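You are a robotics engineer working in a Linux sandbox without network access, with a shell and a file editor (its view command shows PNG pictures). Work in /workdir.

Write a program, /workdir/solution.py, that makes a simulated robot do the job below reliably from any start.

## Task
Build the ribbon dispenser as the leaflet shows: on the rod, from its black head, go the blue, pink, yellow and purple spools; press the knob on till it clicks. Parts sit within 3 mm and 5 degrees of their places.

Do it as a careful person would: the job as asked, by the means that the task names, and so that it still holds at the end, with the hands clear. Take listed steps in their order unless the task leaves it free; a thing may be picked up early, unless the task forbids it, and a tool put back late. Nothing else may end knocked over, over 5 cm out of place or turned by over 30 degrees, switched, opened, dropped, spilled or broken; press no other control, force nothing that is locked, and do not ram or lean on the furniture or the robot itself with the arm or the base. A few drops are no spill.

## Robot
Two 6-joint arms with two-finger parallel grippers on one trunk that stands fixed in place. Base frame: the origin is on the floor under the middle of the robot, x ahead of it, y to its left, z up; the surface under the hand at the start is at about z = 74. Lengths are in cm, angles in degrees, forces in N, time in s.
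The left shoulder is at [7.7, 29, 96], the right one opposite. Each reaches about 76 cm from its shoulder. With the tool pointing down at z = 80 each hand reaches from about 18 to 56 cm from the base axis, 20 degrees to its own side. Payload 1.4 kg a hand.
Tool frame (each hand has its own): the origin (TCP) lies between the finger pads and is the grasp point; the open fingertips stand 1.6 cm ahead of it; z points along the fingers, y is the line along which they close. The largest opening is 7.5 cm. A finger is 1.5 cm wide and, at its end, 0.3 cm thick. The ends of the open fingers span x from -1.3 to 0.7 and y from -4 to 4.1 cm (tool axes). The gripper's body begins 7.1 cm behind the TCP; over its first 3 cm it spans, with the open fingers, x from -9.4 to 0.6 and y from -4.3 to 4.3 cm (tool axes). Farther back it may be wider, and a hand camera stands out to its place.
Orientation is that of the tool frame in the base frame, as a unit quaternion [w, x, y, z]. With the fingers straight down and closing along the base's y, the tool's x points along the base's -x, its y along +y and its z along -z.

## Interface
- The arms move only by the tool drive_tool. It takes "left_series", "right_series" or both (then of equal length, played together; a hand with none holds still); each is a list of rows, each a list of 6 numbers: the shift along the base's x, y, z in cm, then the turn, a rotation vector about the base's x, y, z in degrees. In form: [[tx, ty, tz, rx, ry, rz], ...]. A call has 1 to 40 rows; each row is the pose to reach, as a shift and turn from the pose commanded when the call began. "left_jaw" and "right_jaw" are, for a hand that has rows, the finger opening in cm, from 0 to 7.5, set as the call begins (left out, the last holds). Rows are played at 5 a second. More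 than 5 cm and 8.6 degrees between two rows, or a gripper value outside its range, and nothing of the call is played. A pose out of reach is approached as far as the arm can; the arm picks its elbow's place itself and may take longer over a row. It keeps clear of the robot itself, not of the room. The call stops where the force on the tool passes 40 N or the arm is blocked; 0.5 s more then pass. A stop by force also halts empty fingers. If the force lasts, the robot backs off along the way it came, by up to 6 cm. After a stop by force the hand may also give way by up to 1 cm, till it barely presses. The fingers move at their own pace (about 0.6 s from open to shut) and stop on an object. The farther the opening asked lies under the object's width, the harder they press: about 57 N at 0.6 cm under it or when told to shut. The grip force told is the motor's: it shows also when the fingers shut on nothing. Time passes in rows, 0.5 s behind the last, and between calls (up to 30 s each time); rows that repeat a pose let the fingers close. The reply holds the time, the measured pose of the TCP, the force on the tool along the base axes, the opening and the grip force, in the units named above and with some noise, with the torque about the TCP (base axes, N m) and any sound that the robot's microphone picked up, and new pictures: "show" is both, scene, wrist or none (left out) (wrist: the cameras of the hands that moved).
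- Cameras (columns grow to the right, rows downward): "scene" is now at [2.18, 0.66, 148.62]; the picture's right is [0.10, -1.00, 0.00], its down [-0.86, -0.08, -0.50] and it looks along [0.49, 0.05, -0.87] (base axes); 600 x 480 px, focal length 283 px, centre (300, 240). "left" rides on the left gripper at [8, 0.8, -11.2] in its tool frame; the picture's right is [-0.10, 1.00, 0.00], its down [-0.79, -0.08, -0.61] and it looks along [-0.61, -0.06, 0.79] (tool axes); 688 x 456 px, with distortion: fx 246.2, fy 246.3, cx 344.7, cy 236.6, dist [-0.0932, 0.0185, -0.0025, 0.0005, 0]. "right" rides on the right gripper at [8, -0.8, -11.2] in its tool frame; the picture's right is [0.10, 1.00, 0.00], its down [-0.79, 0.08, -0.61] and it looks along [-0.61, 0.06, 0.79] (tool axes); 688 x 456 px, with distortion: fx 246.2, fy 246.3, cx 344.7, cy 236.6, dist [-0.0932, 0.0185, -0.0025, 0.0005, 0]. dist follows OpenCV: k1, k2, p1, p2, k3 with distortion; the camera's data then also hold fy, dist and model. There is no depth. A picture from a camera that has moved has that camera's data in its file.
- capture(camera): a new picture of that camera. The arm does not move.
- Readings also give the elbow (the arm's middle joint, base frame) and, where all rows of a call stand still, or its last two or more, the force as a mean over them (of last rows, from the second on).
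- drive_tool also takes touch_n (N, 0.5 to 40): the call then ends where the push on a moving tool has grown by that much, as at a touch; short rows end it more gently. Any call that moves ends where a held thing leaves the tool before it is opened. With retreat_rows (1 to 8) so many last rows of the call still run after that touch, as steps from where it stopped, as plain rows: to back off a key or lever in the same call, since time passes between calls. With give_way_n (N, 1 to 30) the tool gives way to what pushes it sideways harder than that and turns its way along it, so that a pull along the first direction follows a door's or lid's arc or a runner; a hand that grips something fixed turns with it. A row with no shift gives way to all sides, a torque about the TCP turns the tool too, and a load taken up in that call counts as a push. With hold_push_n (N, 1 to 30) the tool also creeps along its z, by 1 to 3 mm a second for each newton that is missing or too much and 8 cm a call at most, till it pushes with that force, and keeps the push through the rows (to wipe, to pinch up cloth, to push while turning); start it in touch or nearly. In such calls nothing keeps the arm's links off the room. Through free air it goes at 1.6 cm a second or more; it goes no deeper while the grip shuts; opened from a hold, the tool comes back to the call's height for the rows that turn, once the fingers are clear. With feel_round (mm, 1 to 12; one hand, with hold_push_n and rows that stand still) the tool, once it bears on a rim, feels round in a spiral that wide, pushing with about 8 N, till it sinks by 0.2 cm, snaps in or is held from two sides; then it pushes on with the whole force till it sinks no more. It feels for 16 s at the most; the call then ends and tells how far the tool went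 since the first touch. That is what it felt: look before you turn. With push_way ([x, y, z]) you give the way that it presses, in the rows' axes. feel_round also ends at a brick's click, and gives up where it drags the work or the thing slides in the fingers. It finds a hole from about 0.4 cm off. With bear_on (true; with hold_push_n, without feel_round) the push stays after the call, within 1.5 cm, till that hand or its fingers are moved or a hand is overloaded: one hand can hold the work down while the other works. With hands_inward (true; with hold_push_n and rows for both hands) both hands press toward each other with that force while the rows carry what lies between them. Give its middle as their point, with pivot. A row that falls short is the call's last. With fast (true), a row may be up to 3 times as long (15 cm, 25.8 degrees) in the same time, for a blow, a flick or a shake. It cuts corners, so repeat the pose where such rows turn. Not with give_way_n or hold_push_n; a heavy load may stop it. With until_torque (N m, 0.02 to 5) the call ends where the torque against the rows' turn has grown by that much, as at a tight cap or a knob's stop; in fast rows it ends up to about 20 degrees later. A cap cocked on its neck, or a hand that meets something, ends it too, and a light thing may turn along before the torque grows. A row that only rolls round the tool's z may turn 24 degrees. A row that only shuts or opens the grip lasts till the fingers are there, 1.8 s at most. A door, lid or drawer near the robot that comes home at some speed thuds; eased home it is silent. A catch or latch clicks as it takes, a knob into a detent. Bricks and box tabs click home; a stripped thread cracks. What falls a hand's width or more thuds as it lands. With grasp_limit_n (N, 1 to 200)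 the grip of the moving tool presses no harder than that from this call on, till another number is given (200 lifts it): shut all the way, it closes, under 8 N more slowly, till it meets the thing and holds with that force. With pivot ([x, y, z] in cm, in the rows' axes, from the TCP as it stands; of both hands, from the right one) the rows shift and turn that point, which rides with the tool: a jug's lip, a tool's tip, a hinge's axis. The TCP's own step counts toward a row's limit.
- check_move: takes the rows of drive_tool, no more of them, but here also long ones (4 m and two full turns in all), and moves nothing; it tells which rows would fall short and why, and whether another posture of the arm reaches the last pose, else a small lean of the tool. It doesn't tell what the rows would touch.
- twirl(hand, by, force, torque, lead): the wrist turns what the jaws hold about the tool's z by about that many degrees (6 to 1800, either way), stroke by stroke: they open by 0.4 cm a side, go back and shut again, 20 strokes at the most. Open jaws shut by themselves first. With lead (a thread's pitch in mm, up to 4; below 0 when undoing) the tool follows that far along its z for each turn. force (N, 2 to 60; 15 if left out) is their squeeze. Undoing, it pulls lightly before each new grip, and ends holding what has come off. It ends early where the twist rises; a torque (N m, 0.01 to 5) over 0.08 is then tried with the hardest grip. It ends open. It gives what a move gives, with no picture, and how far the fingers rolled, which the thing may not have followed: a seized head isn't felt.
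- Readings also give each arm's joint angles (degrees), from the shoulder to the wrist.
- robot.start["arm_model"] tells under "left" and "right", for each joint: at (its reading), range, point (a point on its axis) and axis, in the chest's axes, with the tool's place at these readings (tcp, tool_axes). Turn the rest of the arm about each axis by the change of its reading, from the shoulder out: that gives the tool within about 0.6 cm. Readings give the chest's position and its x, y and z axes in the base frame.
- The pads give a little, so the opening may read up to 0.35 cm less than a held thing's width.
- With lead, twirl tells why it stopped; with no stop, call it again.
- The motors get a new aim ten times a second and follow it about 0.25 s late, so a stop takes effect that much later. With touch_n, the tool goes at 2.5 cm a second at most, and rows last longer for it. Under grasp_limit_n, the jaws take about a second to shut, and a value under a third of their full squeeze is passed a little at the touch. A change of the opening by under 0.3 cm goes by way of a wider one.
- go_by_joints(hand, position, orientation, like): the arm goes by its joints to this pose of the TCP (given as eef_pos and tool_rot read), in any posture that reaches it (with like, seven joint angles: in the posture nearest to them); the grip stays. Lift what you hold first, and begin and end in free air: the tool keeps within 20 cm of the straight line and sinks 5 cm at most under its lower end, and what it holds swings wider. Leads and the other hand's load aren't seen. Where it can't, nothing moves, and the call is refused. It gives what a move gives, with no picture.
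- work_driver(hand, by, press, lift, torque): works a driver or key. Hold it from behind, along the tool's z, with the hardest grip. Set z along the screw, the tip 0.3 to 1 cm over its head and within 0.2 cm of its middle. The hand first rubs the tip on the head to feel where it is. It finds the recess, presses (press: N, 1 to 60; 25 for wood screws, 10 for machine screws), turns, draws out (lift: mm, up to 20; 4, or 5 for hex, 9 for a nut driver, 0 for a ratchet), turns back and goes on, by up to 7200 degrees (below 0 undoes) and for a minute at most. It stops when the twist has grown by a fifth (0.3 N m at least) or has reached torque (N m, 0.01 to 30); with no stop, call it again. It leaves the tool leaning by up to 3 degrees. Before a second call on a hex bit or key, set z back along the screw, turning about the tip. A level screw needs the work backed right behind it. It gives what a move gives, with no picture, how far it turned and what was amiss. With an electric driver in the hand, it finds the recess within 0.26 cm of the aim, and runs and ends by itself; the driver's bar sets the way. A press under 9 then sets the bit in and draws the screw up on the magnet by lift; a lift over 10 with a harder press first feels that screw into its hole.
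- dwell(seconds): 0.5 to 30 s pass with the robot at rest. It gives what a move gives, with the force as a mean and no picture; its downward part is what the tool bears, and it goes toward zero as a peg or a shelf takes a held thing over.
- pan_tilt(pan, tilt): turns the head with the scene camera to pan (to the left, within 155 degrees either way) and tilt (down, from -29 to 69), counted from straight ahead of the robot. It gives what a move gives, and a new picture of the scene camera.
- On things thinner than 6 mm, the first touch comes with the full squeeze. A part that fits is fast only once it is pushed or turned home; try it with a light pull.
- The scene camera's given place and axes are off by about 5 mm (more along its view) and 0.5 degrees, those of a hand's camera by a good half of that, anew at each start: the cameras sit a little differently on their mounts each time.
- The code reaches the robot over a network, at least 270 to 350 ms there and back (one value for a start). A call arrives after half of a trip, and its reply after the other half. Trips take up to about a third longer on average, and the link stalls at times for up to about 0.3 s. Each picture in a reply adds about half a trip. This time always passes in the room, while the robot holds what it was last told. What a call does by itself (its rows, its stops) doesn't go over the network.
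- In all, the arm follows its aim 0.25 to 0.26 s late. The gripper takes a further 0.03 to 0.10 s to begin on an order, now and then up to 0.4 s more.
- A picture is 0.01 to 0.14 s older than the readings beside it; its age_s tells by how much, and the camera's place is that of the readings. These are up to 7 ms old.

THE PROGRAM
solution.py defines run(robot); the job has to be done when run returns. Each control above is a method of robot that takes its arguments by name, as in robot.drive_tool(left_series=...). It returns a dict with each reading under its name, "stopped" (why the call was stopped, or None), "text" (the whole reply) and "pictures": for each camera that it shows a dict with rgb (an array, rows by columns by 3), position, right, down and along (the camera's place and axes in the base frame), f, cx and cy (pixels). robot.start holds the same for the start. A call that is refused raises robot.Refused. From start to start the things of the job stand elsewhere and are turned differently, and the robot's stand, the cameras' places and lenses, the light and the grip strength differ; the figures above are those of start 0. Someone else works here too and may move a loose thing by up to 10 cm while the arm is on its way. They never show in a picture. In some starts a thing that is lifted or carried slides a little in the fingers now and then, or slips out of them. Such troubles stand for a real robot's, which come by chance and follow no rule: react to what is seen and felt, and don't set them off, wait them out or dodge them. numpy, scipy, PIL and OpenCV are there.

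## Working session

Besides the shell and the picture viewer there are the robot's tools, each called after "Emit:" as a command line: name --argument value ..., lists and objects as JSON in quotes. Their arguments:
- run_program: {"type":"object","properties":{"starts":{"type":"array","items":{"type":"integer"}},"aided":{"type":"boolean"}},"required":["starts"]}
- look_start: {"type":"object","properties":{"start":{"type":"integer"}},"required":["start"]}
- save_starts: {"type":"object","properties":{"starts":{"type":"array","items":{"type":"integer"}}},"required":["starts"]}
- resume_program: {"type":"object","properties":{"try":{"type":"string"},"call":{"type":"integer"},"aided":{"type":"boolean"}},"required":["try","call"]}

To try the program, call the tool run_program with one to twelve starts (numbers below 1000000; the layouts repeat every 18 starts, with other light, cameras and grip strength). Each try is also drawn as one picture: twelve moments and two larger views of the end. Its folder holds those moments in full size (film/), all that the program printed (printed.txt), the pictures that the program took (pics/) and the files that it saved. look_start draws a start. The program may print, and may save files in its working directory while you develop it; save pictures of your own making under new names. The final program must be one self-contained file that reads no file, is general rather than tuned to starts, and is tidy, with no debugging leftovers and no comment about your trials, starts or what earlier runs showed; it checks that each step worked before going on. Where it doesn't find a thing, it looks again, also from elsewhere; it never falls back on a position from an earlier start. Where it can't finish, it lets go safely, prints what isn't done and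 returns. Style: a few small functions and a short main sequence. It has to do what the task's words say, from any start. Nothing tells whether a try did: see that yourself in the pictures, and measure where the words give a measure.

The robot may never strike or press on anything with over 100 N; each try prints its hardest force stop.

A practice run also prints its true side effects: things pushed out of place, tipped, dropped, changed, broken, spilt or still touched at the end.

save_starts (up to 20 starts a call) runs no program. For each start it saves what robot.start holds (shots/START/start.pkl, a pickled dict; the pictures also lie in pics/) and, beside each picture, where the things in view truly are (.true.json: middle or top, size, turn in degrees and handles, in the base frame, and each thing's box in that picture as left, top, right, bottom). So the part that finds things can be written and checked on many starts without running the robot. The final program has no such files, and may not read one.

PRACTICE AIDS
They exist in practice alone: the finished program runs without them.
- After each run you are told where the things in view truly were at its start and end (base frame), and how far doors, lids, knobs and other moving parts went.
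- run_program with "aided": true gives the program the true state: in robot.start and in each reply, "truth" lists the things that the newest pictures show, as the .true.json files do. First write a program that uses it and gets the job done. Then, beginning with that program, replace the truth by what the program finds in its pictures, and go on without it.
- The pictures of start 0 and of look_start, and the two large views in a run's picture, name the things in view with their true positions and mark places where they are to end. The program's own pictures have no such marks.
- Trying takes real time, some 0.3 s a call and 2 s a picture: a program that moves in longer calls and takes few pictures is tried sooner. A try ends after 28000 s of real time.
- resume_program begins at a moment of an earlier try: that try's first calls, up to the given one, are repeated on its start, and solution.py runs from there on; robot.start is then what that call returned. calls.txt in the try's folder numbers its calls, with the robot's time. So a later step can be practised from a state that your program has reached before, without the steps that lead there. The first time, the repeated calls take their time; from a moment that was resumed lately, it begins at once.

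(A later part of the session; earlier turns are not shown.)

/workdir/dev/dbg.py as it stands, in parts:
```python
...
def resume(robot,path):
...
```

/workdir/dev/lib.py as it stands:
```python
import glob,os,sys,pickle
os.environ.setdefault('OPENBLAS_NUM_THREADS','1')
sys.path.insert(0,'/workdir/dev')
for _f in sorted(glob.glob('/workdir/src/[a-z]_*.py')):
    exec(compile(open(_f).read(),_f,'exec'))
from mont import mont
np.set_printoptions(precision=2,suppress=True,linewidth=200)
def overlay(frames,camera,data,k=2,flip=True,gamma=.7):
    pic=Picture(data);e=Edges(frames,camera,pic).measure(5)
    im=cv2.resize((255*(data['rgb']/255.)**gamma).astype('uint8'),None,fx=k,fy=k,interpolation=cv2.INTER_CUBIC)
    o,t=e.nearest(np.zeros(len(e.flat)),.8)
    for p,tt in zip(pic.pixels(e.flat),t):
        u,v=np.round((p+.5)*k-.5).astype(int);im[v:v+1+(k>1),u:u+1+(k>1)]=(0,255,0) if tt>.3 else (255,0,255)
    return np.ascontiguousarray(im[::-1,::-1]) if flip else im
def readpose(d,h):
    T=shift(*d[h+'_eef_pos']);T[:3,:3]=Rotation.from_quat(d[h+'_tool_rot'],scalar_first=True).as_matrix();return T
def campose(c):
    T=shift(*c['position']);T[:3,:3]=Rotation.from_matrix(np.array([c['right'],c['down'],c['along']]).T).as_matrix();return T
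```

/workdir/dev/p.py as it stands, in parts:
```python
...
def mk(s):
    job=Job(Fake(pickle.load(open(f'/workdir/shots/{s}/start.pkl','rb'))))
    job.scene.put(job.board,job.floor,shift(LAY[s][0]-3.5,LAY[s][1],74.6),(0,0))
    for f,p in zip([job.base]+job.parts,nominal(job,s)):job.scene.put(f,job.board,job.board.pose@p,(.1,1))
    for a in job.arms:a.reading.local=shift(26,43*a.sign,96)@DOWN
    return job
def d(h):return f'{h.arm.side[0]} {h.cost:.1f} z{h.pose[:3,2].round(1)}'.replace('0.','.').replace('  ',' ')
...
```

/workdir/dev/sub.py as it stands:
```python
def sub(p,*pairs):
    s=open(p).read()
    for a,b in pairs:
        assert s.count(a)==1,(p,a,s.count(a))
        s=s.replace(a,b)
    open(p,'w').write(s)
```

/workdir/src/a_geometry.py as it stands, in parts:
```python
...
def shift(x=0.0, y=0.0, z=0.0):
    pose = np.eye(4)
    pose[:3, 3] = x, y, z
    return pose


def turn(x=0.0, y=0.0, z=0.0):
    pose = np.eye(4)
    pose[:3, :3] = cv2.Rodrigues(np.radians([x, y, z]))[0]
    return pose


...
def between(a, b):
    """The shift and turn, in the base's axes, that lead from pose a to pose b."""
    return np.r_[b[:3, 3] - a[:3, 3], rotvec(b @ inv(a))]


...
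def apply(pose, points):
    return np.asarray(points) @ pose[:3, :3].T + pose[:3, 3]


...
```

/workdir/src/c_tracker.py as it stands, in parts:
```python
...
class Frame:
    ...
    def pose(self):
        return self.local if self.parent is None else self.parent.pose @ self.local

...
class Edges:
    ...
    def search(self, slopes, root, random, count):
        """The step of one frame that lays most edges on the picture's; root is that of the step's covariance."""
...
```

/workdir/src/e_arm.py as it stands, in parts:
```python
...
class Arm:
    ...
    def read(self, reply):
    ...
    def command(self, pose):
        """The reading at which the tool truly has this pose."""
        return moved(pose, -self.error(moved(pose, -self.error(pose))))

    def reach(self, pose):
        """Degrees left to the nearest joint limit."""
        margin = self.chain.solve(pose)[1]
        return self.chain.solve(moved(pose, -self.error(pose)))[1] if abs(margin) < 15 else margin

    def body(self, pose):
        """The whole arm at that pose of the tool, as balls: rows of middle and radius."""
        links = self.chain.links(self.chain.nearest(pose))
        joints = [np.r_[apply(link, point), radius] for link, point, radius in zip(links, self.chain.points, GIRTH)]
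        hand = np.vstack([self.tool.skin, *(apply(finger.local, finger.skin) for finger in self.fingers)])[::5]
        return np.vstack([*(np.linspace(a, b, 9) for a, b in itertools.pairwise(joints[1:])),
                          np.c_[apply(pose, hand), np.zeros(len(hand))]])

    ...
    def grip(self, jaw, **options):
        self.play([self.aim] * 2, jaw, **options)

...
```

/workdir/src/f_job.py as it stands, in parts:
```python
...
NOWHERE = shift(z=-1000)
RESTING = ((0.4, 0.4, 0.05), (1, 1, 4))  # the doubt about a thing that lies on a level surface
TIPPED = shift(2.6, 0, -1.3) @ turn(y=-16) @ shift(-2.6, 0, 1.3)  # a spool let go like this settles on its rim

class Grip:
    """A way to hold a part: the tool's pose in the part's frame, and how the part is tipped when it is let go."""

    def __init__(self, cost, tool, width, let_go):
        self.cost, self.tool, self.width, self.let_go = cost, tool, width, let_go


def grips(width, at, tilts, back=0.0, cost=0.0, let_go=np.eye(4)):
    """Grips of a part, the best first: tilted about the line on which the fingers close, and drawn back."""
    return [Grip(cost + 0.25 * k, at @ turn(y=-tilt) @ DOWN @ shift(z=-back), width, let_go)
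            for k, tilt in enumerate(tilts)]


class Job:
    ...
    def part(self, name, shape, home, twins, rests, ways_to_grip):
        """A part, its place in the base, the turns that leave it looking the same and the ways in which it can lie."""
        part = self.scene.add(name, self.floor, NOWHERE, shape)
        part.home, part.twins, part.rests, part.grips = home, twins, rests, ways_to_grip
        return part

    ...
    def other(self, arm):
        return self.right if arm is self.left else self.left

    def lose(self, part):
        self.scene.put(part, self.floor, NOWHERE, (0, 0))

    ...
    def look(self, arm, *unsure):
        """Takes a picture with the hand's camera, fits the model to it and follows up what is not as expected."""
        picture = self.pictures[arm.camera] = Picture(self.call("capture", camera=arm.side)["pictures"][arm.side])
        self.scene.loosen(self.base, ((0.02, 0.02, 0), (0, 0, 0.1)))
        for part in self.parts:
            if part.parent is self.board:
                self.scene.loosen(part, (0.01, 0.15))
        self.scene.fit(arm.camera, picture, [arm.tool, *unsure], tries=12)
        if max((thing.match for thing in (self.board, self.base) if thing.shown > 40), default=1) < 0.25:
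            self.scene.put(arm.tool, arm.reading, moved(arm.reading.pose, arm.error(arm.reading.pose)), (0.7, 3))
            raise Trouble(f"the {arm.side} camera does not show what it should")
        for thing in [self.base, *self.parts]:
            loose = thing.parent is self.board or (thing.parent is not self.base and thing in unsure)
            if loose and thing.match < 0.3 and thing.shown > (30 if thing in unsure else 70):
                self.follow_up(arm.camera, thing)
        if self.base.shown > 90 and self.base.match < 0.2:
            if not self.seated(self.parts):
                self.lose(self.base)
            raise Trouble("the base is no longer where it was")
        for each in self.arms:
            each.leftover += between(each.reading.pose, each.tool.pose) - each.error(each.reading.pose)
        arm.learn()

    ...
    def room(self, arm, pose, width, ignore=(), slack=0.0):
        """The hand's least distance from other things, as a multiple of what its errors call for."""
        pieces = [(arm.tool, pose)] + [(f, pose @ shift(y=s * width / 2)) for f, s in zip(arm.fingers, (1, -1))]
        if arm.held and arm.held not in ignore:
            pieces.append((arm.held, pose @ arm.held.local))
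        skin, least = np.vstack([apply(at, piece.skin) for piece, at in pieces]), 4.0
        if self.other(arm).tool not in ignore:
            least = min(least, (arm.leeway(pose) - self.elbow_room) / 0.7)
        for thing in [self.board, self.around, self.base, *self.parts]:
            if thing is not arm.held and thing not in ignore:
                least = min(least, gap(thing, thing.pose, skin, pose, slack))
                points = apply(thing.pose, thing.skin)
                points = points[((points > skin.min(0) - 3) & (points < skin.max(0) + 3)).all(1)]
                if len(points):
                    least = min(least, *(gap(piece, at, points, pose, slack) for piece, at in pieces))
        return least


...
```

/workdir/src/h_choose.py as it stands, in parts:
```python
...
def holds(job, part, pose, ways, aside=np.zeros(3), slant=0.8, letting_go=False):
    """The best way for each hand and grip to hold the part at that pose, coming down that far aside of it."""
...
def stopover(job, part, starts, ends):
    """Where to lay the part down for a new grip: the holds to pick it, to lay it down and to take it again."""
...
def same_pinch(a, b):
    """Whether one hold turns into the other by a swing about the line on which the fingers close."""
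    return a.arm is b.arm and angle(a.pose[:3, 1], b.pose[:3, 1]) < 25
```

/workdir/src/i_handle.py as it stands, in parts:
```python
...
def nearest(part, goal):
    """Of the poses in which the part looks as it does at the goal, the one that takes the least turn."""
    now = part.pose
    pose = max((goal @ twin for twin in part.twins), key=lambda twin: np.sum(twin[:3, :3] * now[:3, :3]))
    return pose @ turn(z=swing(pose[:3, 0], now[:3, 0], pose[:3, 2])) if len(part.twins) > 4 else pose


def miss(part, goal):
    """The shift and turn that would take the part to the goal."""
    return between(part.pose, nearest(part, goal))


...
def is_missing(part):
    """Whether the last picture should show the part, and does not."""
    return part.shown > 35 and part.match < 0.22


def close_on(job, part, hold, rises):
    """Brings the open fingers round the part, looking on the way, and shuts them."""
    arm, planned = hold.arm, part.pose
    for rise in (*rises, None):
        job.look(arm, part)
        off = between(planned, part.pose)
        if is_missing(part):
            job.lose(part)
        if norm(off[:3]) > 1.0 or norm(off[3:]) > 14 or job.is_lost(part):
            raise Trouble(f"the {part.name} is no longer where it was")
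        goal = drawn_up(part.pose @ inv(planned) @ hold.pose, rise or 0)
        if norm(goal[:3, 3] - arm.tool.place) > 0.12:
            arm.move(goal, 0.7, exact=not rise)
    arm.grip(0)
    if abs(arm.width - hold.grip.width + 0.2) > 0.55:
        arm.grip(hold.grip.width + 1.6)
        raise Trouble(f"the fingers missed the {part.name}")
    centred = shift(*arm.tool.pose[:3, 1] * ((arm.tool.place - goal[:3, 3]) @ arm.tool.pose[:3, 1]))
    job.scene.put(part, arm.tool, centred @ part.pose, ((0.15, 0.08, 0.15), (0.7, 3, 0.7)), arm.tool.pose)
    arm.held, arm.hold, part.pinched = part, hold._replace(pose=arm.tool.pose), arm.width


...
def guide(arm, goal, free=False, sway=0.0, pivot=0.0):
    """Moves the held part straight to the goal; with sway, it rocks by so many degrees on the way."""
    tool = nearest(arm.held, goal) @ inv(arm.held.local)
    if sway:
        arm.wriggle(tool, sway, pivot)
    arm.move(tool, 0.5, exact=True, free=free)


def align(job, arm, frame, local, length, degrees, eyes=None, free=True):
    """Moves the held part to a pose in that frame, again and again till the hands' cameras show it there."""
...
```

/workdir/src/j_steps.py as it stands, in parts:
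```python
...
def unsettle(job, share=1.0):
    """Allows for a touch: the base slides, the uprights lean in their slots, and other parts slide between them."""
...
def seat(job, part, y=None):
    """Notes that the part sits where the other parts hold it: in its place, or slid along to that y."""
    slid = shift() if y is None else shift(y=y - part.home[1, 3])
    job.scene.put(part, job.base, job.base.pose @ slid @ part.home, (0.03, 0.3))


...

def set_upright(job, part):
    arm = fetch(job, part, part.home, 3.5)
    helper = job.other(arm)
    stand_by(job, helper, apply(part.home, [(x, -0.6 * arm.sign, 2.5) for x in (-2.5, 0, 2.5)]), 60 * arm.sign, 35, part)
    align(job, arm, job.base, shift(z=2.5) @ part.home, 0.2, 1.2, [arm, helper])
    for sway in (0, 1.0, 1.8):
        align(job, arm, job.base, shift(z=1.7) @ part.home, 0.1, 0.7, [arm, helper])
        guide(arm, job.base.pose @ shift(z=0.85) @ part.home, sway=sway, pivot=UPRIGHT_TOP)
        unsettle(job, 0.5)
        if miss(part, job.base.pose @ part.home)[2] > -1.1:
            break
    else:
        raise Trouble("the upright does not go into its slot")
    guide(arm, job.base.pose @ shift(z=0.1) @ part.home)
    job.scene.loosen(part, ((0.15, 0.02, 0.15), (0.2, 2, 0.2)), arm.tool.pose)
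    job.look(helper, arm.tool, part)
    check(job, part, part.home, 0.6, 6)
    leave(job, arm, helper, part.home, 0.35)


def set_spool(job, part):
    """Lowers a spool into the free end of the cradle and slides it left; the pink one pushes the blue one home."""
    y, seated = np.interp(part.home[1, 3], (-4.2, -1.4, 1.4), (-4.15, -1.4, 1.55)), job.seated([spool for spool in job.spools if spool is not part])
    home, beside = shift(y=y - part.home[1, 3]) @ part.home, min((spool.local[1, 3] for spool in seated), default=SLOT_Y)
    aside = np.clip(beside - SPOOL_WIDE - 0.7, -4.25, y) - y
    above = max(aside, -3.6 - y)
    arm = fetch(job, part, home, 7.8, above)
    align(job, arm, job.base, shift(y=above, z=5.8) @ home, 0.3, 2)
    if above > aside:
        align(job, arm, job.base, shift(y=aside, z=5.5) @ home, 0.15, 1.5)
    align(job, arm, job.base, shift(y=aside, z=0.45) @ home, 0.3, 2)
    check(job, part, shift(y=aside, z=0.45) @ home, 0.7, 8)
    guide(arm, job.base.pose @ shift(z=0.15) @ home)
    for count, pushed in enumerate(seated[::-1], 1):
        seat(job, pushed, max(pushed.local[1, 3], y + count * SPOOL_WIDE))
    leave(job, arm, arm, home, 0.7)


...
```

View /workdir/v.png

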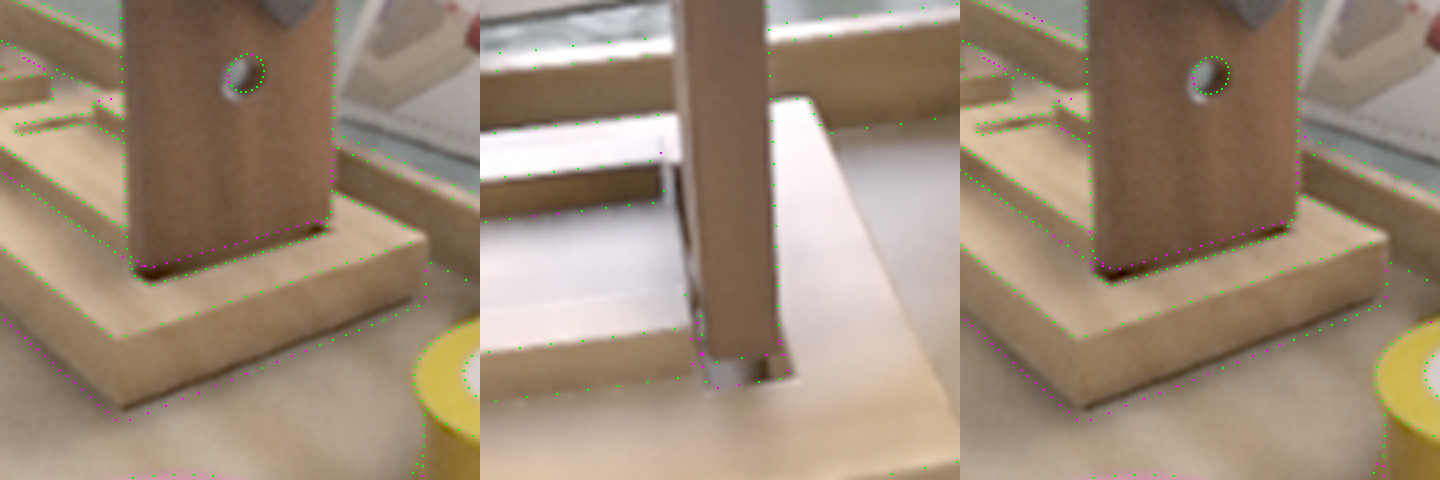

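```bash
cd /workdir && dev/lg 027_start1 421 447 | cut -c1-330; echo; dev/lg 027_start2 56 66 | cut -c1-330;  echo; dev/lg 027_start13 253 260 | cut -c1-420; dev/lg 027_start13 266 280 | grep -v "out of reach" | cut -c1-150
```

```text
set_knob knob
pick knob 
 [285] l drive 39 t853 lag [.3 -.15 .24 -.11 -.85 -.57] w3.55 [0 0 0]
 [286] r drive 27 t859 lag [.07 .04 .06 .24 -.49 .19] w4.01 [-2 0 0]
 [287] look r [-.06 .06 -.25 .27 -.26 .14] boar 120/.70 base 180/.48 knob 24/.00
 [288] r drive 16 t865 lag [-.33 .73 1.15 3.39 1.3 -.65] w4.03 [2 0 7]
 [289] look r [-.07 .07 .12 .41 .14 -.14] boar 75/.68 base 203/.52 knob 24/.00
 [290] r drive 12 t869 lag [-.43 .86 1.07 3.23 1.44 -.4] w4.01 [-3 2 12]
 [291] r grip 2 t870 lag [-.01 -.89 -1.11 -3.94 -.33 .87] w.00 [-1 1 8]
 [292] drive_tool ["right hand out of reach, approached as far as the arm can: row 1 (row 1: the arm can't take that pose from this posture; short by .0 cm and 4.0 degrees)"]
 [293] r grip 2 t873 lag [-.18 -.21 .04 1.74 2.79 .4] w3.96 [-5 0 8]
set_knob: the fingers missed the knob
recover 
 [294] l grip 2 t874 lag [.23 -.15 .3 -.23 -.5 -.35] w4.56 [0 0 0]
 [295] l drive 2 t876 lag [.17 -.08 .3 -.3 -.66 -.15] w4.56 [0 0 0]
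 [296] r grip 2 t877 lag [-.17 -.14 .1 -.04 .44 -.05] w4.92 [-4 -2 9]
 [297] r drive 12 t880 lag [1.44 -.49 -1.74 -2.44 -4.58 -.29] w4.97 [1 1 -1]
 [298] r drive 25 t886 lag [.26 -.09 .08 .41 -.2 -.28] w4.97 [1 -1 0]
set_knob knob
pick knob 
 [299] r drive 24 t895 lag [.01 -.15 .14 -.39 -.03 .13] w3.96 [-1 0 0]
 [300] look r [.09 -.34 -.11 -.58 -.29 -.23] boar 94/.66 base 180/.47 knob 24/.00
 [301] r drive 17 t900 lag [.06 -.01 .07 .03 .27 .01] w3.96 [0 0 -1]
 [302] look r [-.03 .1 -.12 .22 -.03 -.02] boar 65/.59 base 203/.50 knob 24/.00
 [303] r grip 2 t902 lag [.12 -.03 .04 -.03 -.2 -.06] w.00 [0 0 0]
 [304] r grip 2 t904 lag [-.12 -.03 .04 -.04 .38 .03] w4.01 [0 0 0]
set_knob: the fingers missed the knob

set_upright upright
pick upright 
 [15] r drive 49 t88 lag [-.05 .1 -.08 -.02 -.03 .17] w2.65 [-2 -2 0]
 [16] look r [-1.09 -.79 -1.58 -1.12 .21 .28] boar 200/.70 base 172/.81 upri 69/.55
 [17] drive_tool ['right hand out of reach, approached as far as the arm can: row 7 (row 7: the arm is stretched; short by .3 cm and 1.0 degrees)']
 [18] drive_tool ['right hand out of reach, approached as far as the arm can: row 2 (row 2: the arm is stretched; short by .4 cm and 1.0 degrees)']
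 [19] drive_tool ['right hand out of reach, approached as far as the arm can: row 1 (row 1: the arm is stretched; short by .6 cm and 1.0 degrees)']
 [20] drive_tool ['right hand out of reach, approached as far as the arm can: row 1 (row 1: the arm is stretched; short by .4 cm and 1.0 degrees)']
 [20] r drive 15 t94 lag [-.52 -.7 -.7 -1.12 1.2 .36] w2.65 [1 1 -1]
set_upright: the right arm was stopped
recover 

set_spool purple spool
regrip purple spool 
pick purple spool 
 [158] l drive 31 t531 lag [.08 -.07 .04 -.27 -.2 -.47] w6.35 [1 0 0]
 [159] drive_tool ["right hand out of reach, approached as far as the arm can: row 24 (row 24: the arm would meet the robot's body; short by .7 cm and .0 degrees)"]
 [160] drive_tool ["right hand out of reach, approached as far as the arm can: row 1 (row 1: the arm would meet the robot's body; short by 1.4 cm and 1.0 degrees)"]
 [161] drive_tool ["right hand out of reach, approached as far as the arm can: row 1 (row 1: the arm would meet the robot's body; short by 1.6 cm and 1.0 degrees)"]
 [161] r drive 26 t539 lag [-.04 -.05 1.69 -.28 .61 .13] w6.76 [-1 0 1]
 [166] r drive 19 t544 lag [-.06 .05 6.86 -.28 .79 .38] w6.76 [-1 1 0]
set_spool: the right arm was stopped
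recover 
 [167] l grip 2 t546 lag [.03 -.03 .02 -.29 -.2 -.24] w7.34 [0 0 0]
 [168] l drive 2 t547 lag [.08 -.02 -.01 -.38 -.19 -.29] w7.34 [-1 -2 0]
 [169] r grip 2 t548 lag [-.01 .01 -.08 .11 -.01 .04] w7.46 [0 0 1]
 [173] r drive 5 t552 lag [-.11 -.03 1.69 -.02 .93 .42] w7.46 [0 0 1]
 [174] r drive 23 t558 lag [.03 .09 .21 -.28 -.53 -.67] w7.46 [-1 1 0]
set_spool purple spool
regrip purple spool 
pick purple spool 
```

```bash
cd /workdir && cat > /tmp/t.py <<'E'
import sys;sys.path.insert(0,'dev')
from dbg import *
for n in sorted(glob.glob('runs/027_start13/tr*.pkl')):
    job=resume(None,n);a=job.right
    j=a.chain.nearest(a.reading.pose);b=a.body(a.reading.pose)
    print(n[-9:],j,a.reading.place,a.reading.pose[:3,2])
    print('  joints',*[b[k] for k in (0,9,18,27,35)]); h=b[36:];print('  hand minx',h[h[:,0].argmin()],'minz',h[h[:,2].argmin()],'nearest to shoulder',h[norm(h[:,:2]-a.chain.points[0][:2],axis=1).argmin()])
print(a.chain.points,a.chain.range)
E
python3 /tmp/t.py; ls runs/027_start13/film | head -20
```

```text
tr166.pkl [ 43.86   4.72 141.5    9.69 124.71  44.29] [ 31.89 -14.76  83.17] [ 0.64 -0.18 -0.75]
  joints [  7.44 -28.6   96.     5.  ] [  9.01 -27.1  122.31   6.  ] [ 22.43 -14.21 105.28   4.  ] [ 27.21  -9.63 100.14   4.  ] [ 26.86 -12.74  95.88   3.5 ]
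  hand minx [ 16.48 -11.53  85.26   0.  ] minz [ 33.06 -11.55  81.27   0.  ] nearest to shoulder [ 18.12 -14.34  85.26   0.  ]
tr183.pkl [ 42.41   1.14 145.43   3.39 120.95  34.98] [ 32.03 -14.89  83.58] [ 0.66 -0.09 -0.74]
  joints [  7.47 -28.64  96.     5.  ] [  7.86 -28.29 122.39   6.  ] [ 21.53 -15.81 105.25   4.  ] [ 26.8  -11.02 100.82   4.  ] [ 26.61 -13.63  96.23   3.5 ]
  hand minx [ 16.31 -13.64  85.47   0.  ] minz [ 32.82 -11.54  81.72   0.  ] nearest to shoulder [ 18.29 -16.22  85.47   0.  ]
tr195.pkl [ 41.69   1.15 145.84   2.87 120.32  34.17] [ 32.06 -15.19  83.4 ] [ 0.66 -0.09 -0.75]
  joints [  7.49 -28.66  96.     5.  ] [  7.89 -28.31 122.39   6.  ] [ 21.62 -16.09 105.12   4.  ] [ 26.95 -11.36 100.69   4.  ] [ 26.72 -13.93  96.08   3.5 ]
  hand minx [ 16.35 -13.99  85.39   0.  ] minz [ 32.82 -11.84  81.53   0.  ] nearest to shoulder [ 18.34 -16.56  85.38   0.  ]
tr216.pkl [ 42.67  18.51 150.53 -19.49 121.06  35.22] [ 32.01 -14.75  76.51] [ 0.67 -0.09 -0.74]
  joints [  7.47 -28.63  96.     5.  ] [ 13.64 -22.96 121.03   6.  ] [ 21.39 -15.81  98.12   4.  ] [ 26.66 -10.97  93.73   4.  ] [ 26.51 -13.57  89.13   3.5 ]
  hand minx [ 16.28 -13.52  78.3    0.  ] minz [ 32.77 -12.23  74.74   0.  ] nearest to shoulder [ 18.26 -16.1   78.3    0.  ]
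tr226.pkl [ 42.66  18.47 150.57 -19.47 121.06  35.22] [ 32.   -14.76  76.52] [ 0.67 -0.09 -0.74]
  joints [  7.47 -28.63  96.     5.  ] [ 13.62 -22.97 121.04   6.  ] [ 21.38 -15.82  98.13   4.  ] [ 26.65 -10.98  93.74   4.  ] [ 26.5  -13.58  89.14   3.5 ]
  hand minx [ 16.27 -13.53  78.31   0.  ] minz [ 32.76 -12.24  74.75   0.  ] nearest to shoulder [ 18.25 -16.11  78.31   0.  ]
[[  6.   -29.99  91.91]
 [  7.37 -28.53  96.  ]
 [ 14.21 -21.31 120.45]
 [ 31.54  -2.98 121.01]
 [ 34.27  -0.1  113.62]
 [ 31.55  -2.94 110.08]] [[-148.  173.]
 [ -88.  118.]
 [   2.  175.]
 [ -88.   88.]
 [   2.  178.]
 [-118.  118.]]
00_0s.png
01_38s.png
02_62s.png
03_93s.png
04_129s.png
05_165s.png
06_207s.png
07_275s.png
08_359s.png
09_478s.png
10_579s.png
11_694s.png
```

View /workdir/runs/027_start13/film.png

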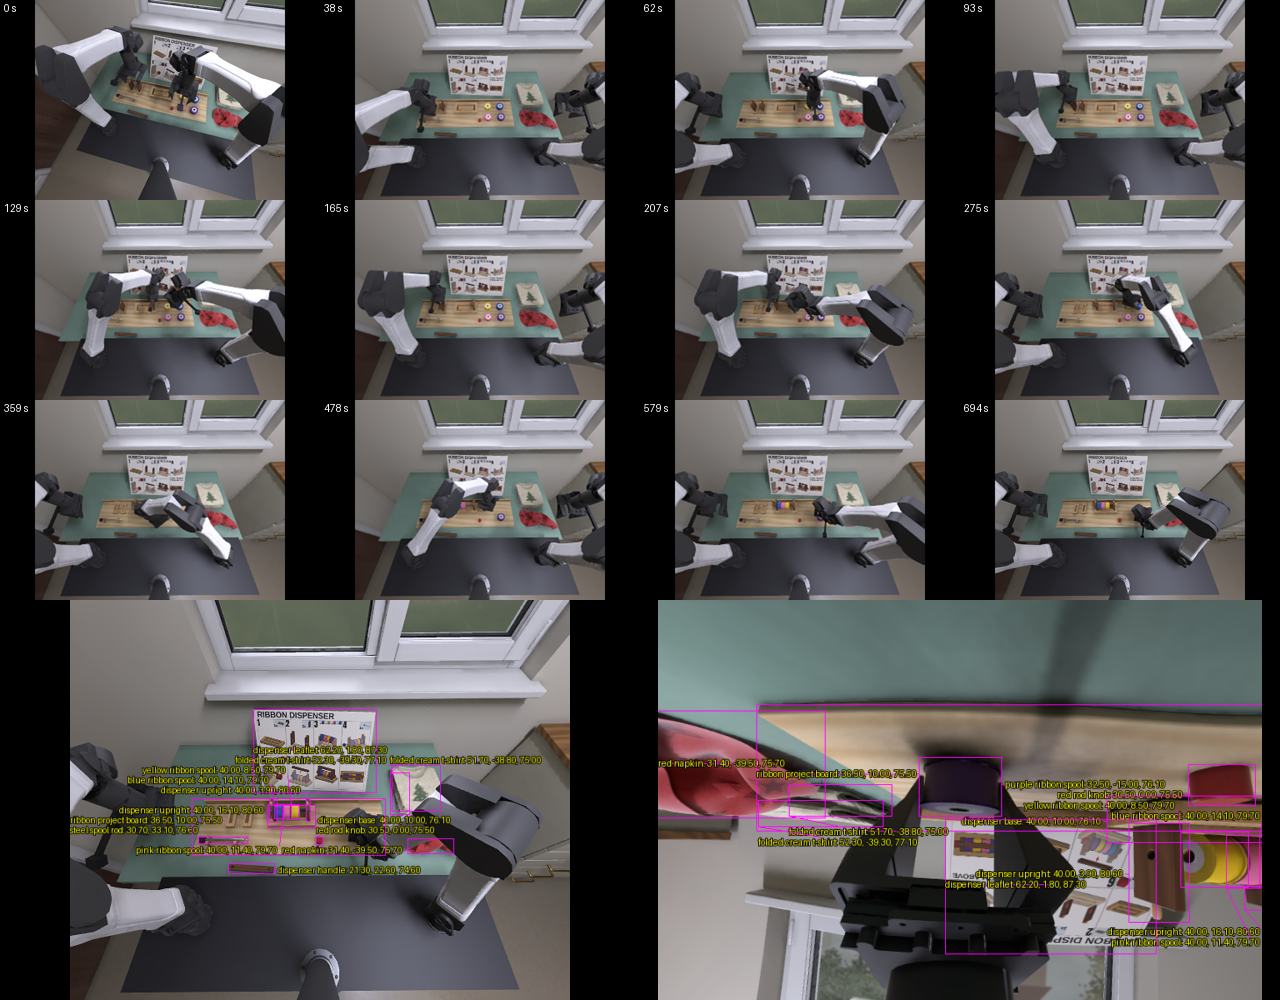

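```bash
cd /workdir && cat > solution.py <<'E'
import sys; sys.path.insert(0,"/workdir/dev")
import dbg
from dbg import *
def run(robot):
    job=Job(robot);a=job.right
    for y in (-30,-14,0):
      out=[]
      for z in (70,74,76,78,80,82,84,86,90):
        P=[shift(x,y,z)@turn(z=0 if y<-5 else 20)@turn(y=-42)@DOWN for x in np.arange(42,22,-.5)]
        t=robot.check_move(right_series=[between(a.aim,p).tolist() for p in P])['text']
        m=re.search(r"row (\d+)[^;]*",t)
        if m:
            h=a.body(P[int(m[1])-1])[36:];out.append(f"{z}: {h[h[:,0].argmin(),:3].round(1)} {m[0][-22:]}")
        else:out.append(t[:60])
      print(y,*out,sep='\n ')
    print(t[:500])
E
```

```text
(no output)
```

Emit:
resume_program --try "027_start13" --call 3

```text
start 13: the program crashed; ended at 13 s after 0 calls; force stops 0; side effects: none; picture: runs/028_start13/film.png
truly, at the start (base frame, cm): dispenser upright middle [40.0, 26.5, 80.0], turned -90.0 degrees; dispenser upright middle [40.0, 32.5, 80.0], turned -90.0 degrees; blue ribbon spool middle [41.0, -15.0, 75.9], turned -90.0 degrees; pink ribbon spool middle [32.5, -6.0, 75.9], turned -90.0 degrees; yellow ribbon spool middle [41.0, -6.0, 75.9], turned -90.0 degrees; purple ribbon spool middle [32.5, -15.0, 75.9], turned -90.0 degrees; steel spool rod middle [30.7, 33.1, 76.6], turned 0.0 degrees; dispenser handle middle [21.3, 22.6, 74.6], turned 86.0 degrees; red rod knob middle [30.5, 0.0, 75.5], turned -90.0 degrees; ribbon project board middle [36.5, 10.0, 75.5], turned -90.0 degrees; dispenser base middle [40.0, 10.0, 76.1], turned -90.0 degrees; dispenser leaflet middle [62.2, 1.8, 87.3], turned -93.0 degrees; red napkin middle [31.4, -39.5, 75.7], its own corners [[38.0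, -29.8, 74.5], [33.7, -36.4, 74.0], [23.7, -49.0, 74.1], [35.9, -38.3, 77.8]], 28% lying open
truly, at the end (base frame, cm): dispenser upright middle [40.0, 26.5, 80.0], turned -90.0 degrees; dispenser upright middle [40.0, 32.5, 80.0], turned -90.0 degrees; blue ribbon spool middle [41.0, -15.0, 75.9], turned -90.0 degrees; pink ribbon spool middle [32.5, -6.0, 75.9], turned -90.0 degrees; yellow ribbon spool middle [41.0, -6.0, 75.9], turned -90.0 degrees; purple ribbon spool middle [32.5, -15.0, 75.9], turned -90.0 degrees; steel spool rod middle [30.7, 33.1, 76.6], turned 0.0 degrees; dispenser handle middle [21.3, 22.6, 74.6], turned 86.0 degrees; red rod knob middle [30.5, 0.0, 75.5], turned -90.0 degrees; red napkin middle [31.4, -39.5, 75.7], its own corners [[38.0, -29.8, 74.5], [33.7, -36.4, 74.0], [23.7, -49.0, 74.1], [35.9, -38.3, 77.8]], 28% lying open; folded cream t-shirt middle [52.3, -39.3, 77.1], turned -89.0 degrees; folded cream t-shirt middle [51.7, -38.8, 75.0], turned -91.0 degrees; ribbon project board middle [36.5, 10.0, 75.5], turned -90.0 degrees; dispenser base middle [40.0, 10.0, 76.1], turned -90.0 degrees
Traceback (most recent call last):
  File "solution.py", line 5, in run
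    job=Job(robot);a=job.right
  File "/workdir/src/f_job.py", line 61, in __init__
    self.arms = self.left, self.right = Arm(self, "left"), Arm(self, "right")
                                        ~~~^^^^^^^^^^^^^^
  File "/workdir/src/e_arm.py", line 18, in __init__
    mount = inv(self.aim) @ camera_pose(start["pictures"][side])
                                        ~~~~~~~~~~~~~~~~~^^^^^^
KeyError: 'left'
```

```bash
cd /workdir && sed -i "s|job=Job(robot);|job=resume(robot,'/workdir/runs/027_start13/step0.pkl');|" solution.py
```

```text
(no output)
```

Emit:
resume_program --try "027_start13" --call 13

```text
start 13: the program ran to its end; ended at 88 s after 27 calls; force stops 0; side effects: none; picture: runs/029_start13/film.png
truly, at the start (base frame, cm): dispenser upright middle [40.0, 26.5, 80.0], turned -90.0 degrees; dispenser upright middle [40.0, 32.5, 80.0], turned -90.0 degrees; blue ribbon spool middle [41.0, -15.0, 75.9], turned -90.0 degrees; pink ribbon spool middle [32.5, -6.0, 75.9], turned -90.0 degrees; yellow ribbon spool middle [41.0, -6.0, 75.9], turned -90.0 degrees; purple ribbon spool middle [32.5, -15.0, 75.9], turned -90.0 degrees; steel spool rod middle [30.7, 33.1, 76.6], turned 0.0 degrees; dispenser handle middle [21.3, 22.6, 74.6], turned 86.0 degrees; red rod knob middle [30.5, 0.0, 75.5], turned -90.0 degrees; ribbon project board middle [36.5, 10.0, 75.5], turned -90.0 degrees; dispenser base middle [40.0, 10.0, 76.1], turned -90.0 degrees; dispenser leaflet middle [62.2, 1.8, 87.3], turned -93.0 degrees; red napkin middle [31.4, -39.5, 75.7], its own corners [[38.0, -29.8, 74.5], [33.7, -36.4, 74.0], [23.7, -49.0, 74.1], [35.9, -38.3, 77.8]], 28% lying open
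truly, at the end (base frame, cm): dispenser upright middle [40.0, 26.5, 80.0], turned -90.0 degrees; dispenser upright middle [40.0, 32.5, 80.0], turned -90.0 degrees; blue ribbon spool middle [41.0, -15.0, 75.9], turned -90.0 degrees; pink ribbon spool middle [32.5, -6.0, 75.9], turned -90.0 degrees; yellow ribbon spool middle [41.0, -6.0, 75.9], turned -90.0 degrees; purple ribbon spool middle [32.5, -15.0, 75.9], turned -90.0 degrees; steel spool rod middle [30.7, 33.1, 76.6], turned 0.0 degrees; dispenser handle middle [21.3, 22.6, 74.6], turned 86.0 degrees; red rod knob middle [30.5, 0.0, 75.5], turned -90.0 degrees; red napkin middle [31.4, -39.5, 75.7], its own corners [[38.0, -29.8, 74.5], [33.7, -36.4, 74.0], [23.7, -49.0, 74.1], [35.9, -38.3, 77.8]], 28% lying open; folded cream t-shirt middle [52.3, -39.3, 77.1], turned -89.0 degrees; folded cream t-shirt middle [51.7, -38.8, 75.0], turned -91.0 degrees; ribbon project board middle [36.5, 10.0, 75.5], turned -90.0 degrees; dispenser base middle [40.0, 10.0, 76.1], turned -90.0 degrees
-30
 70: [ 11.7 -29.7  71.9] (1 is at the shoulder)
 74: [ 13.2 -29.7  75.9]  meet the robot's body
 76: [ 15.7 -29.7  77.9]  meet the robot's body
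 78: [ 15.7 -29.7  79.9]  meet the robot's body
 80: [ 15.7 -29.7  81.9]  meet the robot's body
 82: [ 15.7 -29.7  83.9]  meet the robot's body
 84: [ 13.7 -29.7  85.9]  meet the robot's body
 86: [  9.7 -29.7  87.9]  meet the robot's body
 90: [ 12.2 -29.7  91.9]  meet the robot's body
-14
 70: [ 11.7 -13.7  71.9]  meet the robot's body
 74: [ 13.2 -13.7  75.9]  meet the robot's body
 76: [ 15.7 -13.7  77.9]  meet the robot's body
 78: [ 15.7 -13.7  79.9]  meet the robot's body
 80: [ 15.7 -13.7  81.9]  meet the robot's body
 82: [ 15.7 -13.7  83.9]  meet the robot's body
 84: [ 13.7 -13.7  85.9]  meet the robot's body
 every row is in reach
 every row is in reach
0
 70: [12.1 -5.1 71.9]  meet the robot's body
 74: [13.1 -5.1 75.9]  meet the robot's body
 76: [15.6 -5.1 77.9]  meet the robot's body
 78: [15.6 -5.1 79.9]  meet the robot's body
 80: [15.6 -5.1 81.9]  meet the robot's body
 82: [15.6 -5.1 83.9]  meet the robot's body
 84: [13.6 -5.1 85.9]  meet the robot's body
 every row is in reach
 every row is in reach
every row is in reach
```

```bash
cd /workdir && cat > /tmp/e.py <<'E'
import sys;sys.path.insert(0,'dev')
from sub import sub
sub('src/j_steps.py',('''def set_upright(job, part):
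    arm''','''def over_slot(upright, end, inward, aside, rise):
    """An upright's pose with its foot that far over its slot's rim, and tipped so that one end of it leads."""
    return upright.home @ shift(-end * inward, aside, BASE_TOP - SLOT_FLOOR + rise) @ turn(y=4 * end)


def set_upright(job, part):
    """Dips one end of the foot into the slot, and slides it to the slot's end till the other one drops in."""
    arm'''),
('''    for sway in (0, 1.0, 1.8):
        align(job, arm, job.base, shift(z=1.7) @ part.home, 0.1, 0.7, [arm, helper])
        guide(arm, job.base.pose @ shift(z=0.85) @ part.home, sway=sway, pivot=UPRIGHT_TOP)
        unsettle(job, 0.5)
        if miss(part, job.base.pose @ part.home)[2] > -1.1:
            break
    else:
''','''    end = 1 if arm.reach(job.base.pose @ over_slot(part, 1, -0.2, 0, 0) @ inv(part.local)) > 1.5 else -1
    for across in (0.12, -0.25, 0.25):
        align(job, arm, job.base, over_slot(part, end, 0.5, 0, 0.6), 0.15, 0.8, [arm, helper])
        for way in ((0.5, -across, 0), (0.5, across, -0.25), (-0.15, 0, -0.45)):
            guide(arm, job.base.pose @ over_slot(part, end, *way), sway=1.0, pivot=UPRIGHT_TOP)
        guide(arm, job.base.pose @ shift(z=0.75) @ part.home)
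        unsettle(job)
        if miss(part, job.base.pose @ part.home)[2] > -1.05:
            break
    else:
'''),
('''    align(job, arm, job.base, shift(z=2.5) @ part.home, 0.2, 1.2, [arm, helper])
''','''    align(job, arm, job.base, shift(z=2.7) @ part.home, 0.35, 1.5, [arm, helper])
'''),
('''    y, seated = np.interp(part.home[1, 3], (-4.2, -1.4, 1.4), (-4.15, -1.4, 1.55)), job.seated([spool for spool in job.spools if spool is not part])
''','''    y = np.interp(part.home[1, 3], SPOOL_YS[:0:-1], (-4.15, -1.4, 1.55))
    seated = job.seated([spool for spool in job.spools if spool is not part])
'''))
sub('src/f_job.py',('''            if loose and thing.match < 0.3 and thing.shown > (30 if thing in unsure else 70):''',
'''            if loose and thing.match < 0.3 and (thing.shown > 70 or (thing in unsure and lacks(thing, 0.45))):'''),
('''class Grip:''','''def lacks(thing, share=0.35):
    """Whether the last picture should show the thing, and clearly less than that share of its edges is there."""
    return thing.shown * (share - thing.match) > 4.5


class Grip:'''),
('''        if self.other(arm).tool not in ignore:
''','''        if skin[:, 0].min() < PLATE[0] + 5:
            least = (apply(arm.command(pose) @ inv(pose), skin)[:, ::2] - PLATE).max(1).min() / 0.4
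        if self.other(arm).tool not in ignore:
'''),
('''RESTING = ''','''PLATE = (16.3, 84.8)  # the x and z of the edge of the robot's mounting plate, from which the hands are kept
RESTING = '''))
sub('src/i_handle.py',('''    """Whether the last picture should show the part, and does not."""
    return part.shown > 35 and part.match < 0.22''','''    return part.match < 0.22 and lacks(part)'''),
('''    arm.grip(0)
    if abs(arm.width - hold.grip.width + 0.2) > 0.55:
        arm.grip(hold.grip.width + 1.6)
''','''    if norm(goal[:3, 3] - arm.tool.place) < 0.6:
        arm.grip(0)
    if abs(arm.width - hold.grip.width + 0.2) > 0.55:
        arm.grip(hold.grip.width + 1.6)
        if part.parent is job.board:
            job.lose(part)
'''))
E
python3 /tmp/e.py; cat /tmp/w.py; cat dev/p.py
```

```text
import sys; sys.path.insert(0,'/workdir/dev')
from p import *
import lib
lib.print=lambda *a:None
import dbg;dbg.print=lambda *a:None
def fake_travel(self,goal,jaw=None):
    self.aim=self.reading.local=goal;self.tool.local=np.eye(4)
    if jaw is not None:
        self.width=jaw
        for f,s in zip(self.fingers,(1,-1)):f.local=shift(y=s*jaw/2)
Arm.travel=fake_travel
Job.look=lambda *a:None
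def view(job,arm,pl,yaw,dip):
    t=time.time()
    try:stand_by(job,arm,pl,yaw,dip);c=arm.camera.place-apply(job.base.pose,np.mean(pl,0));return f'{c.round(0).astype(int)} lw{arm.leeway(arm.tool.pose):.0f} h{hidden(job,arm,arm.tool.pose,apply(job.base.pose,pl)):.1f} {time.time()-t:.0f}s'
    except Trouble:return 'NONE'
for s in map(int,sys.argv[1:]):
    job=mk(s);print('--',s)
    for f in job.parts:
        for a in job.arms:a.park()
        g=job.base.pose@f.home
        if f in job.spools:seat(job,f);continue
        rise,aside,arms={'upright':(3.5,0,job.arms),'rod':(0,16,[job.left]),'knob':(0,-2.4,[job.right]),'handle':(3.2,0,job.arms)}[f.name]
        st,en=holds(job,f,f.pose,itertools.product(job.arms,f.grips)),holds(job,f,shift(y=.5*(f is job.rod))@g,itertools.product(arms,f.grips),aside*Y)
        k=min((k for k in st if k in en),key=lambda k:st[k].cost+en[k].cost,default=None)
        e=en[k] if k else min(en.values(),key=lambda h:h.cost);arm=e.arm;h=job.other(arm)
        arm.travel(shift(0,aside,rise)@e.pose,e.grip.width);arm.held=f;arm.bound_for=[e.pose];job.scene.put(f,arm.tool,shift(0,aside,rise)@g,(0,0))
        if f in job.uprights:v=[view(job,h,apply(f.home,[(x,-.6*arm.sign,2.5) for x in (-2.5,0,2.5)]),60*arm.sign,35)]
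        if f is job.rod:v=[view(job,h,[(-2.6, SLOT_Y, AXIS_Z), (-0.5, 10, 5.7), (-0.5, 14, 5.7)],*a) for a in ((30,58),(0,22))]+[view(job,h,[(0, -7.2, AXIS_Z), (-2.7, -4, AXIS_Z)], 50, 25)]
        if f is job.knob:v=[view(job,h,[(-2.6, -SLOT_Y, AXIS_Z), (-0.3, KNOB_Y, AXIS_Z)], -15, 22)]
        if f is job.handle:v=[view(job,h,[(-1.2, y, HANDLE_Z) for y in (-SLOT_Y, 0, SLOT_Y)], 0, 22)]
        print(f.name[:3],f.grips.index(e.grip) if k else 'STOP',arm.side[0],'%.1f'%e.cost,*[x.replace('  ',' ').replace('h0.0 ','') for x in v],sep='|')
        arm.held=None;seat(job,f)
import sys; sys.path.insert(0,'/workdir/dev')
from dbg import *
LAY={0:(45,0),1:(55,-10),2:(50,-10),3:(50,0),4:(45,5),5:(55,5),6:(40,5),7:(50,10),8:(45,-5),9:(50,5),10:(40,10),13:(40,10),17:(45,10)}
def mk(s):
    job=Job(Fake(pickle.load(open(f'/workdir/shots/{s}/start.pkl','rb'))))
    job.scene.put(job.board,job.floor,shift(LAY[s][0]-3.5,LAY[s][1],74.6),(0,0))
    for f,p in zip([job.base]+job.parts,nominal(job,s)):job.scene.put(f,job.board,job.board.pose@p,(.1,1))
    for a in job.arms:a.reading.local=shift(26,43*a.sign,96)@DOWN
    return job
def d(h):return f'{h.arm.side[0]} {h.cost:.1f} z{h.pose[:3,2].round(1)}'.replace('0.','.').replace('  ',' ')
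G=[shift(0,-6.1,.7),shift(0,6.1,.7)]+[shift(0,y,5.12)@turn(90) for y in (1.45,1.45,-1.25,-4.05)]+[shift(0,6.6,5.2)@turn(90),shift(0,-7.7,5.2)@turn(90),shift(0,0,10.3)]
A=[0,0,0,-3.2,-.5,.2,15,-3,0]
if __name__=='__main__':
  for s in map(int,sys.argv[1:]):
    job=mk(s);print('--',s)
    for f,g,a in zip(job.parts,G,A):
        t=time.time();g=job.base.pose@g
        st,en=holds(job,f,f.pose),holds(job,f,g,ignore=[s for s in job.spools if s.parent is job.base],aside=a*Y)
        both=sorted((st[k].cost+en[k].cost,k[1],d(st[k]),d(en[k])) for k in st if k in en)
        if both:r=both[0][1:]
        elif not st or not en:r=('NONE',len(st),len(en))
        else:
            try:w=stopover(job,f,st,en);r=[d(h) for h in w]+[str(apply(inv(job.board.pose),w[1].pose[:3,3]).round(0)),same_pinch(w[1],w[2])]
            except Trouble:r=['NO STOP']
        print(f.name[:6],*r,'%.0fs'%(time.time()-t))
        job.scene.put(f,job.base,g,(0,0))
        if 'pink' in f.name:job.scene.put(job.spools[0],job.base,shift(y=2.6)@g,(0,0))
```

```bash
cd /workdir && python3 - <<'E'
s=open('dev/p.py').read()
s=s[:s.index("G=[shift")]+'''if __name__=='__main__':
  for s in map(int,sys.argv[1:]):
    job=mk(s);print('--',s)
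    for f,y,a in zip(job.parts,(0,0,-2.65,.15,0,.05,.5,0,0),(0,0,0,-3.3,-.35,.55,15.5,-2.4,0)):
        t=time.time();g=job.base.pose@shift(y=y)@f.home
        arms={'rod':[job.left],'knob':[job.right]}.get(f.name,job.arms)
        st,en=holds(job,f,f.pose,itertools.product(job.arms,f.grips)),holds(job,f,g,itertools.product(arms,f.grips),a*Y)
        both=sorted((st[k].cost+en[k].cost,f.grips.index(k[1]),d(st[k]),d(en[k])) for k in st if k in en)
        if both:r=both[0][1:]
        elif not st or not en:r=('NONE',len(st),len(en))
        else:
            try:w=stopover(job,f,st,en);r=[d(w[0])]+['%s%.1f'%(h.arm.side[0],h.cost) for h in w[1:]]+[str(apply(inv(job.board.pose),w[1].pose[:3,3])[:2].round(0)),same_pinch(w[1],w[2])]
            except Trouble:r=['NO STOP']
        print(f.name[:3],*r,'%.0fs'%(time.time()-t))
        seat(job,f)
'''
open('dev/p.py','w').write(s)
E
python3 dev/p.py 13 > /tmp/a & python3 dev/p.py 6 >/tmp/b; wait; cat /tmp/a /tmp/b; dev/go "'027_start3',0,stop=3,troubles=0"
```

```text
-- 13
upr 0 l .0 z[ .2 . -1. ] l .0 z[ .2 . -1. ] 1s
upr 0 l .0 z[ .2 . -1. ] l .0 z[ .2 . -1. ] 1s
blu r 1.4 z[ .8 .2 -.6] r0.8 r0.0 r1.3 [  4. -24.] True 19s
pin r .7 z[-.2 .7 -.7] r0.0 r0.0 r1.6 [ -3. -15.] True 21s
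yel l 1.3 z[ .8 -.1 -.6] l2.0 l0.2 l1.3 [  4. -15.] True 24s
pur r .7 z[ .6 -.4 -.7] r0.0 r0.8 r4.8 [ -4. -24.] True 15s
rod 0 l .7 z[-. -.5 -.9] l 1.2 z[-. -.5 -.9] 1s
kno 0 r 1.8 z[-.4 .4 -.9] r .9 z[-.  .9 -.5] 4s
han 1 l 2.6 z[ . . -1.] l .6 z[-. -. -1.] 1s
-- 6
upr 0 l .0 z[ .2 . -1. ] l .1 z[ .2 . -1. ] 1s
upr 0 l .0 z[ .2 . -1. ] l .0 z[ .2 . -1. ] 1s
blu r 1.4 z[ .7 .3 -.6] r1.0 r0.0 r1.3 [  4. -21.] True 20s
pin r .7 z[-.1 .7 -.7] r0.1 r0.0 r1.4 [ -3. -15.] True 21s
yel r 1.3 z[ .2 .8 -.6] r1.8 r0.0 r1.7 [  4. -15.] True 24s
pur r .7 z[ .5 -.5 -.7] r0.0 r0.8 r4.7 [ -3. -24.] True 14s
rod 0 l .7 z[-. -.5 -.9] l 1.2 z[-. -.5 -.9] 1s
kno 0 r 1.8 z[-.3 .4 -.9] r .9 z[-.  .9 -.5] 4s
han 0 l 1.1 z[-. -.3 -1. ] l .2 z[-. -.3 -1. ] 1s
```

Emit:
resume_program --try "027_start3" --call 12 --aided true

```text
start 3: the program ran to its end; ended at 376 s after 93 calls; force stops 0; side effects: rd upright0 is still touched; picture: runs/030_start3/film.png
truly, at the start (base frame, cm): dispenser upright middle [50.0, 16.5, 80.0], turned -90.0 degrees; dispenser upright middle [50.0, 22.5, 80.0], turned -90.0 degrees; blue ribbon spool middle [51.0, -25.0, 75.9], turned -90.0 degrees; pink ribbon spool middle [42.5, -16.0, 75.9], turned -90.0 degrees; yellow ribbon spool middle [51.0, -16.0, 75.9], turned -90.0 degrees; purple ribbon spool middle [42.5, -25.0, 75.9], turned -90.0 degrees; steel spool rod middle [40.7, 23.1, 76.6], turned 0.0 degrees; dispenser handle middle [40.5, 2.0, 75.2], turned -90.0 degrees; red rod knob middle [31.1, 5.0, 74.9], turned 178.0 degrees; red napkin middle [41.4, -49.5, 75.7], its own corners [[47.9, -39.8, 74.5], [43.7, -46.4, 74.0], [33.7, -59.0, 74.1], [45.9, -48.3, 77.8]], 28% lying open; ribbon project board middle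 [46.5, 0.0, 75.5], turned -90.0 degrees; dispenser base middle [50.0, 0.0, 76.1], turned -90.0 degrees; folded cream t-shirt middle [62.3, -49.3, 77.1], turned -89.0 degrees; folded cream t-shirt middle [61.6, -48.8, 75.0], turned -91.0 degrees
truly, at the end (base frame, cm): dispenser upright middle [50.1, 5.9, 82.0], turned -93.0 degrees; dispenser upright middle [49.9, -6.2, 80.6], turned -91.0 degrees; blue ribbon spool middle [51.0, -25.0, 75.9], turned -90.0 degrees; pink ribbon spool middle [42.5, -16.0, 75.9], turned -90.0 degrees; yellow ribbon spool middle [51.0, -16.0, 75.9], turned -90.0 degrees; purple ribbon spool middle [42.5, -25.0, 75.9], turned -90.0 degrees; steel spool rod middle [40.8, 23.1, 76.6], turned 0.0 degrees; dispenser handle middle [40.5, 2.0, 75.2], turned -90.0 degrees; red rod knob middle [31.1, 5.0, 74.9], turned 178.0 degrees; dispenser base middle [50.0, -0.1, 76.1], turned -91.0 degrees; ribbon project board middle [46.5, 0.0, 75.5], turned -90.0 degrees; dispenser leaflet middle [74.9, -10.5, 87.3], turned -83.0 degrees
```

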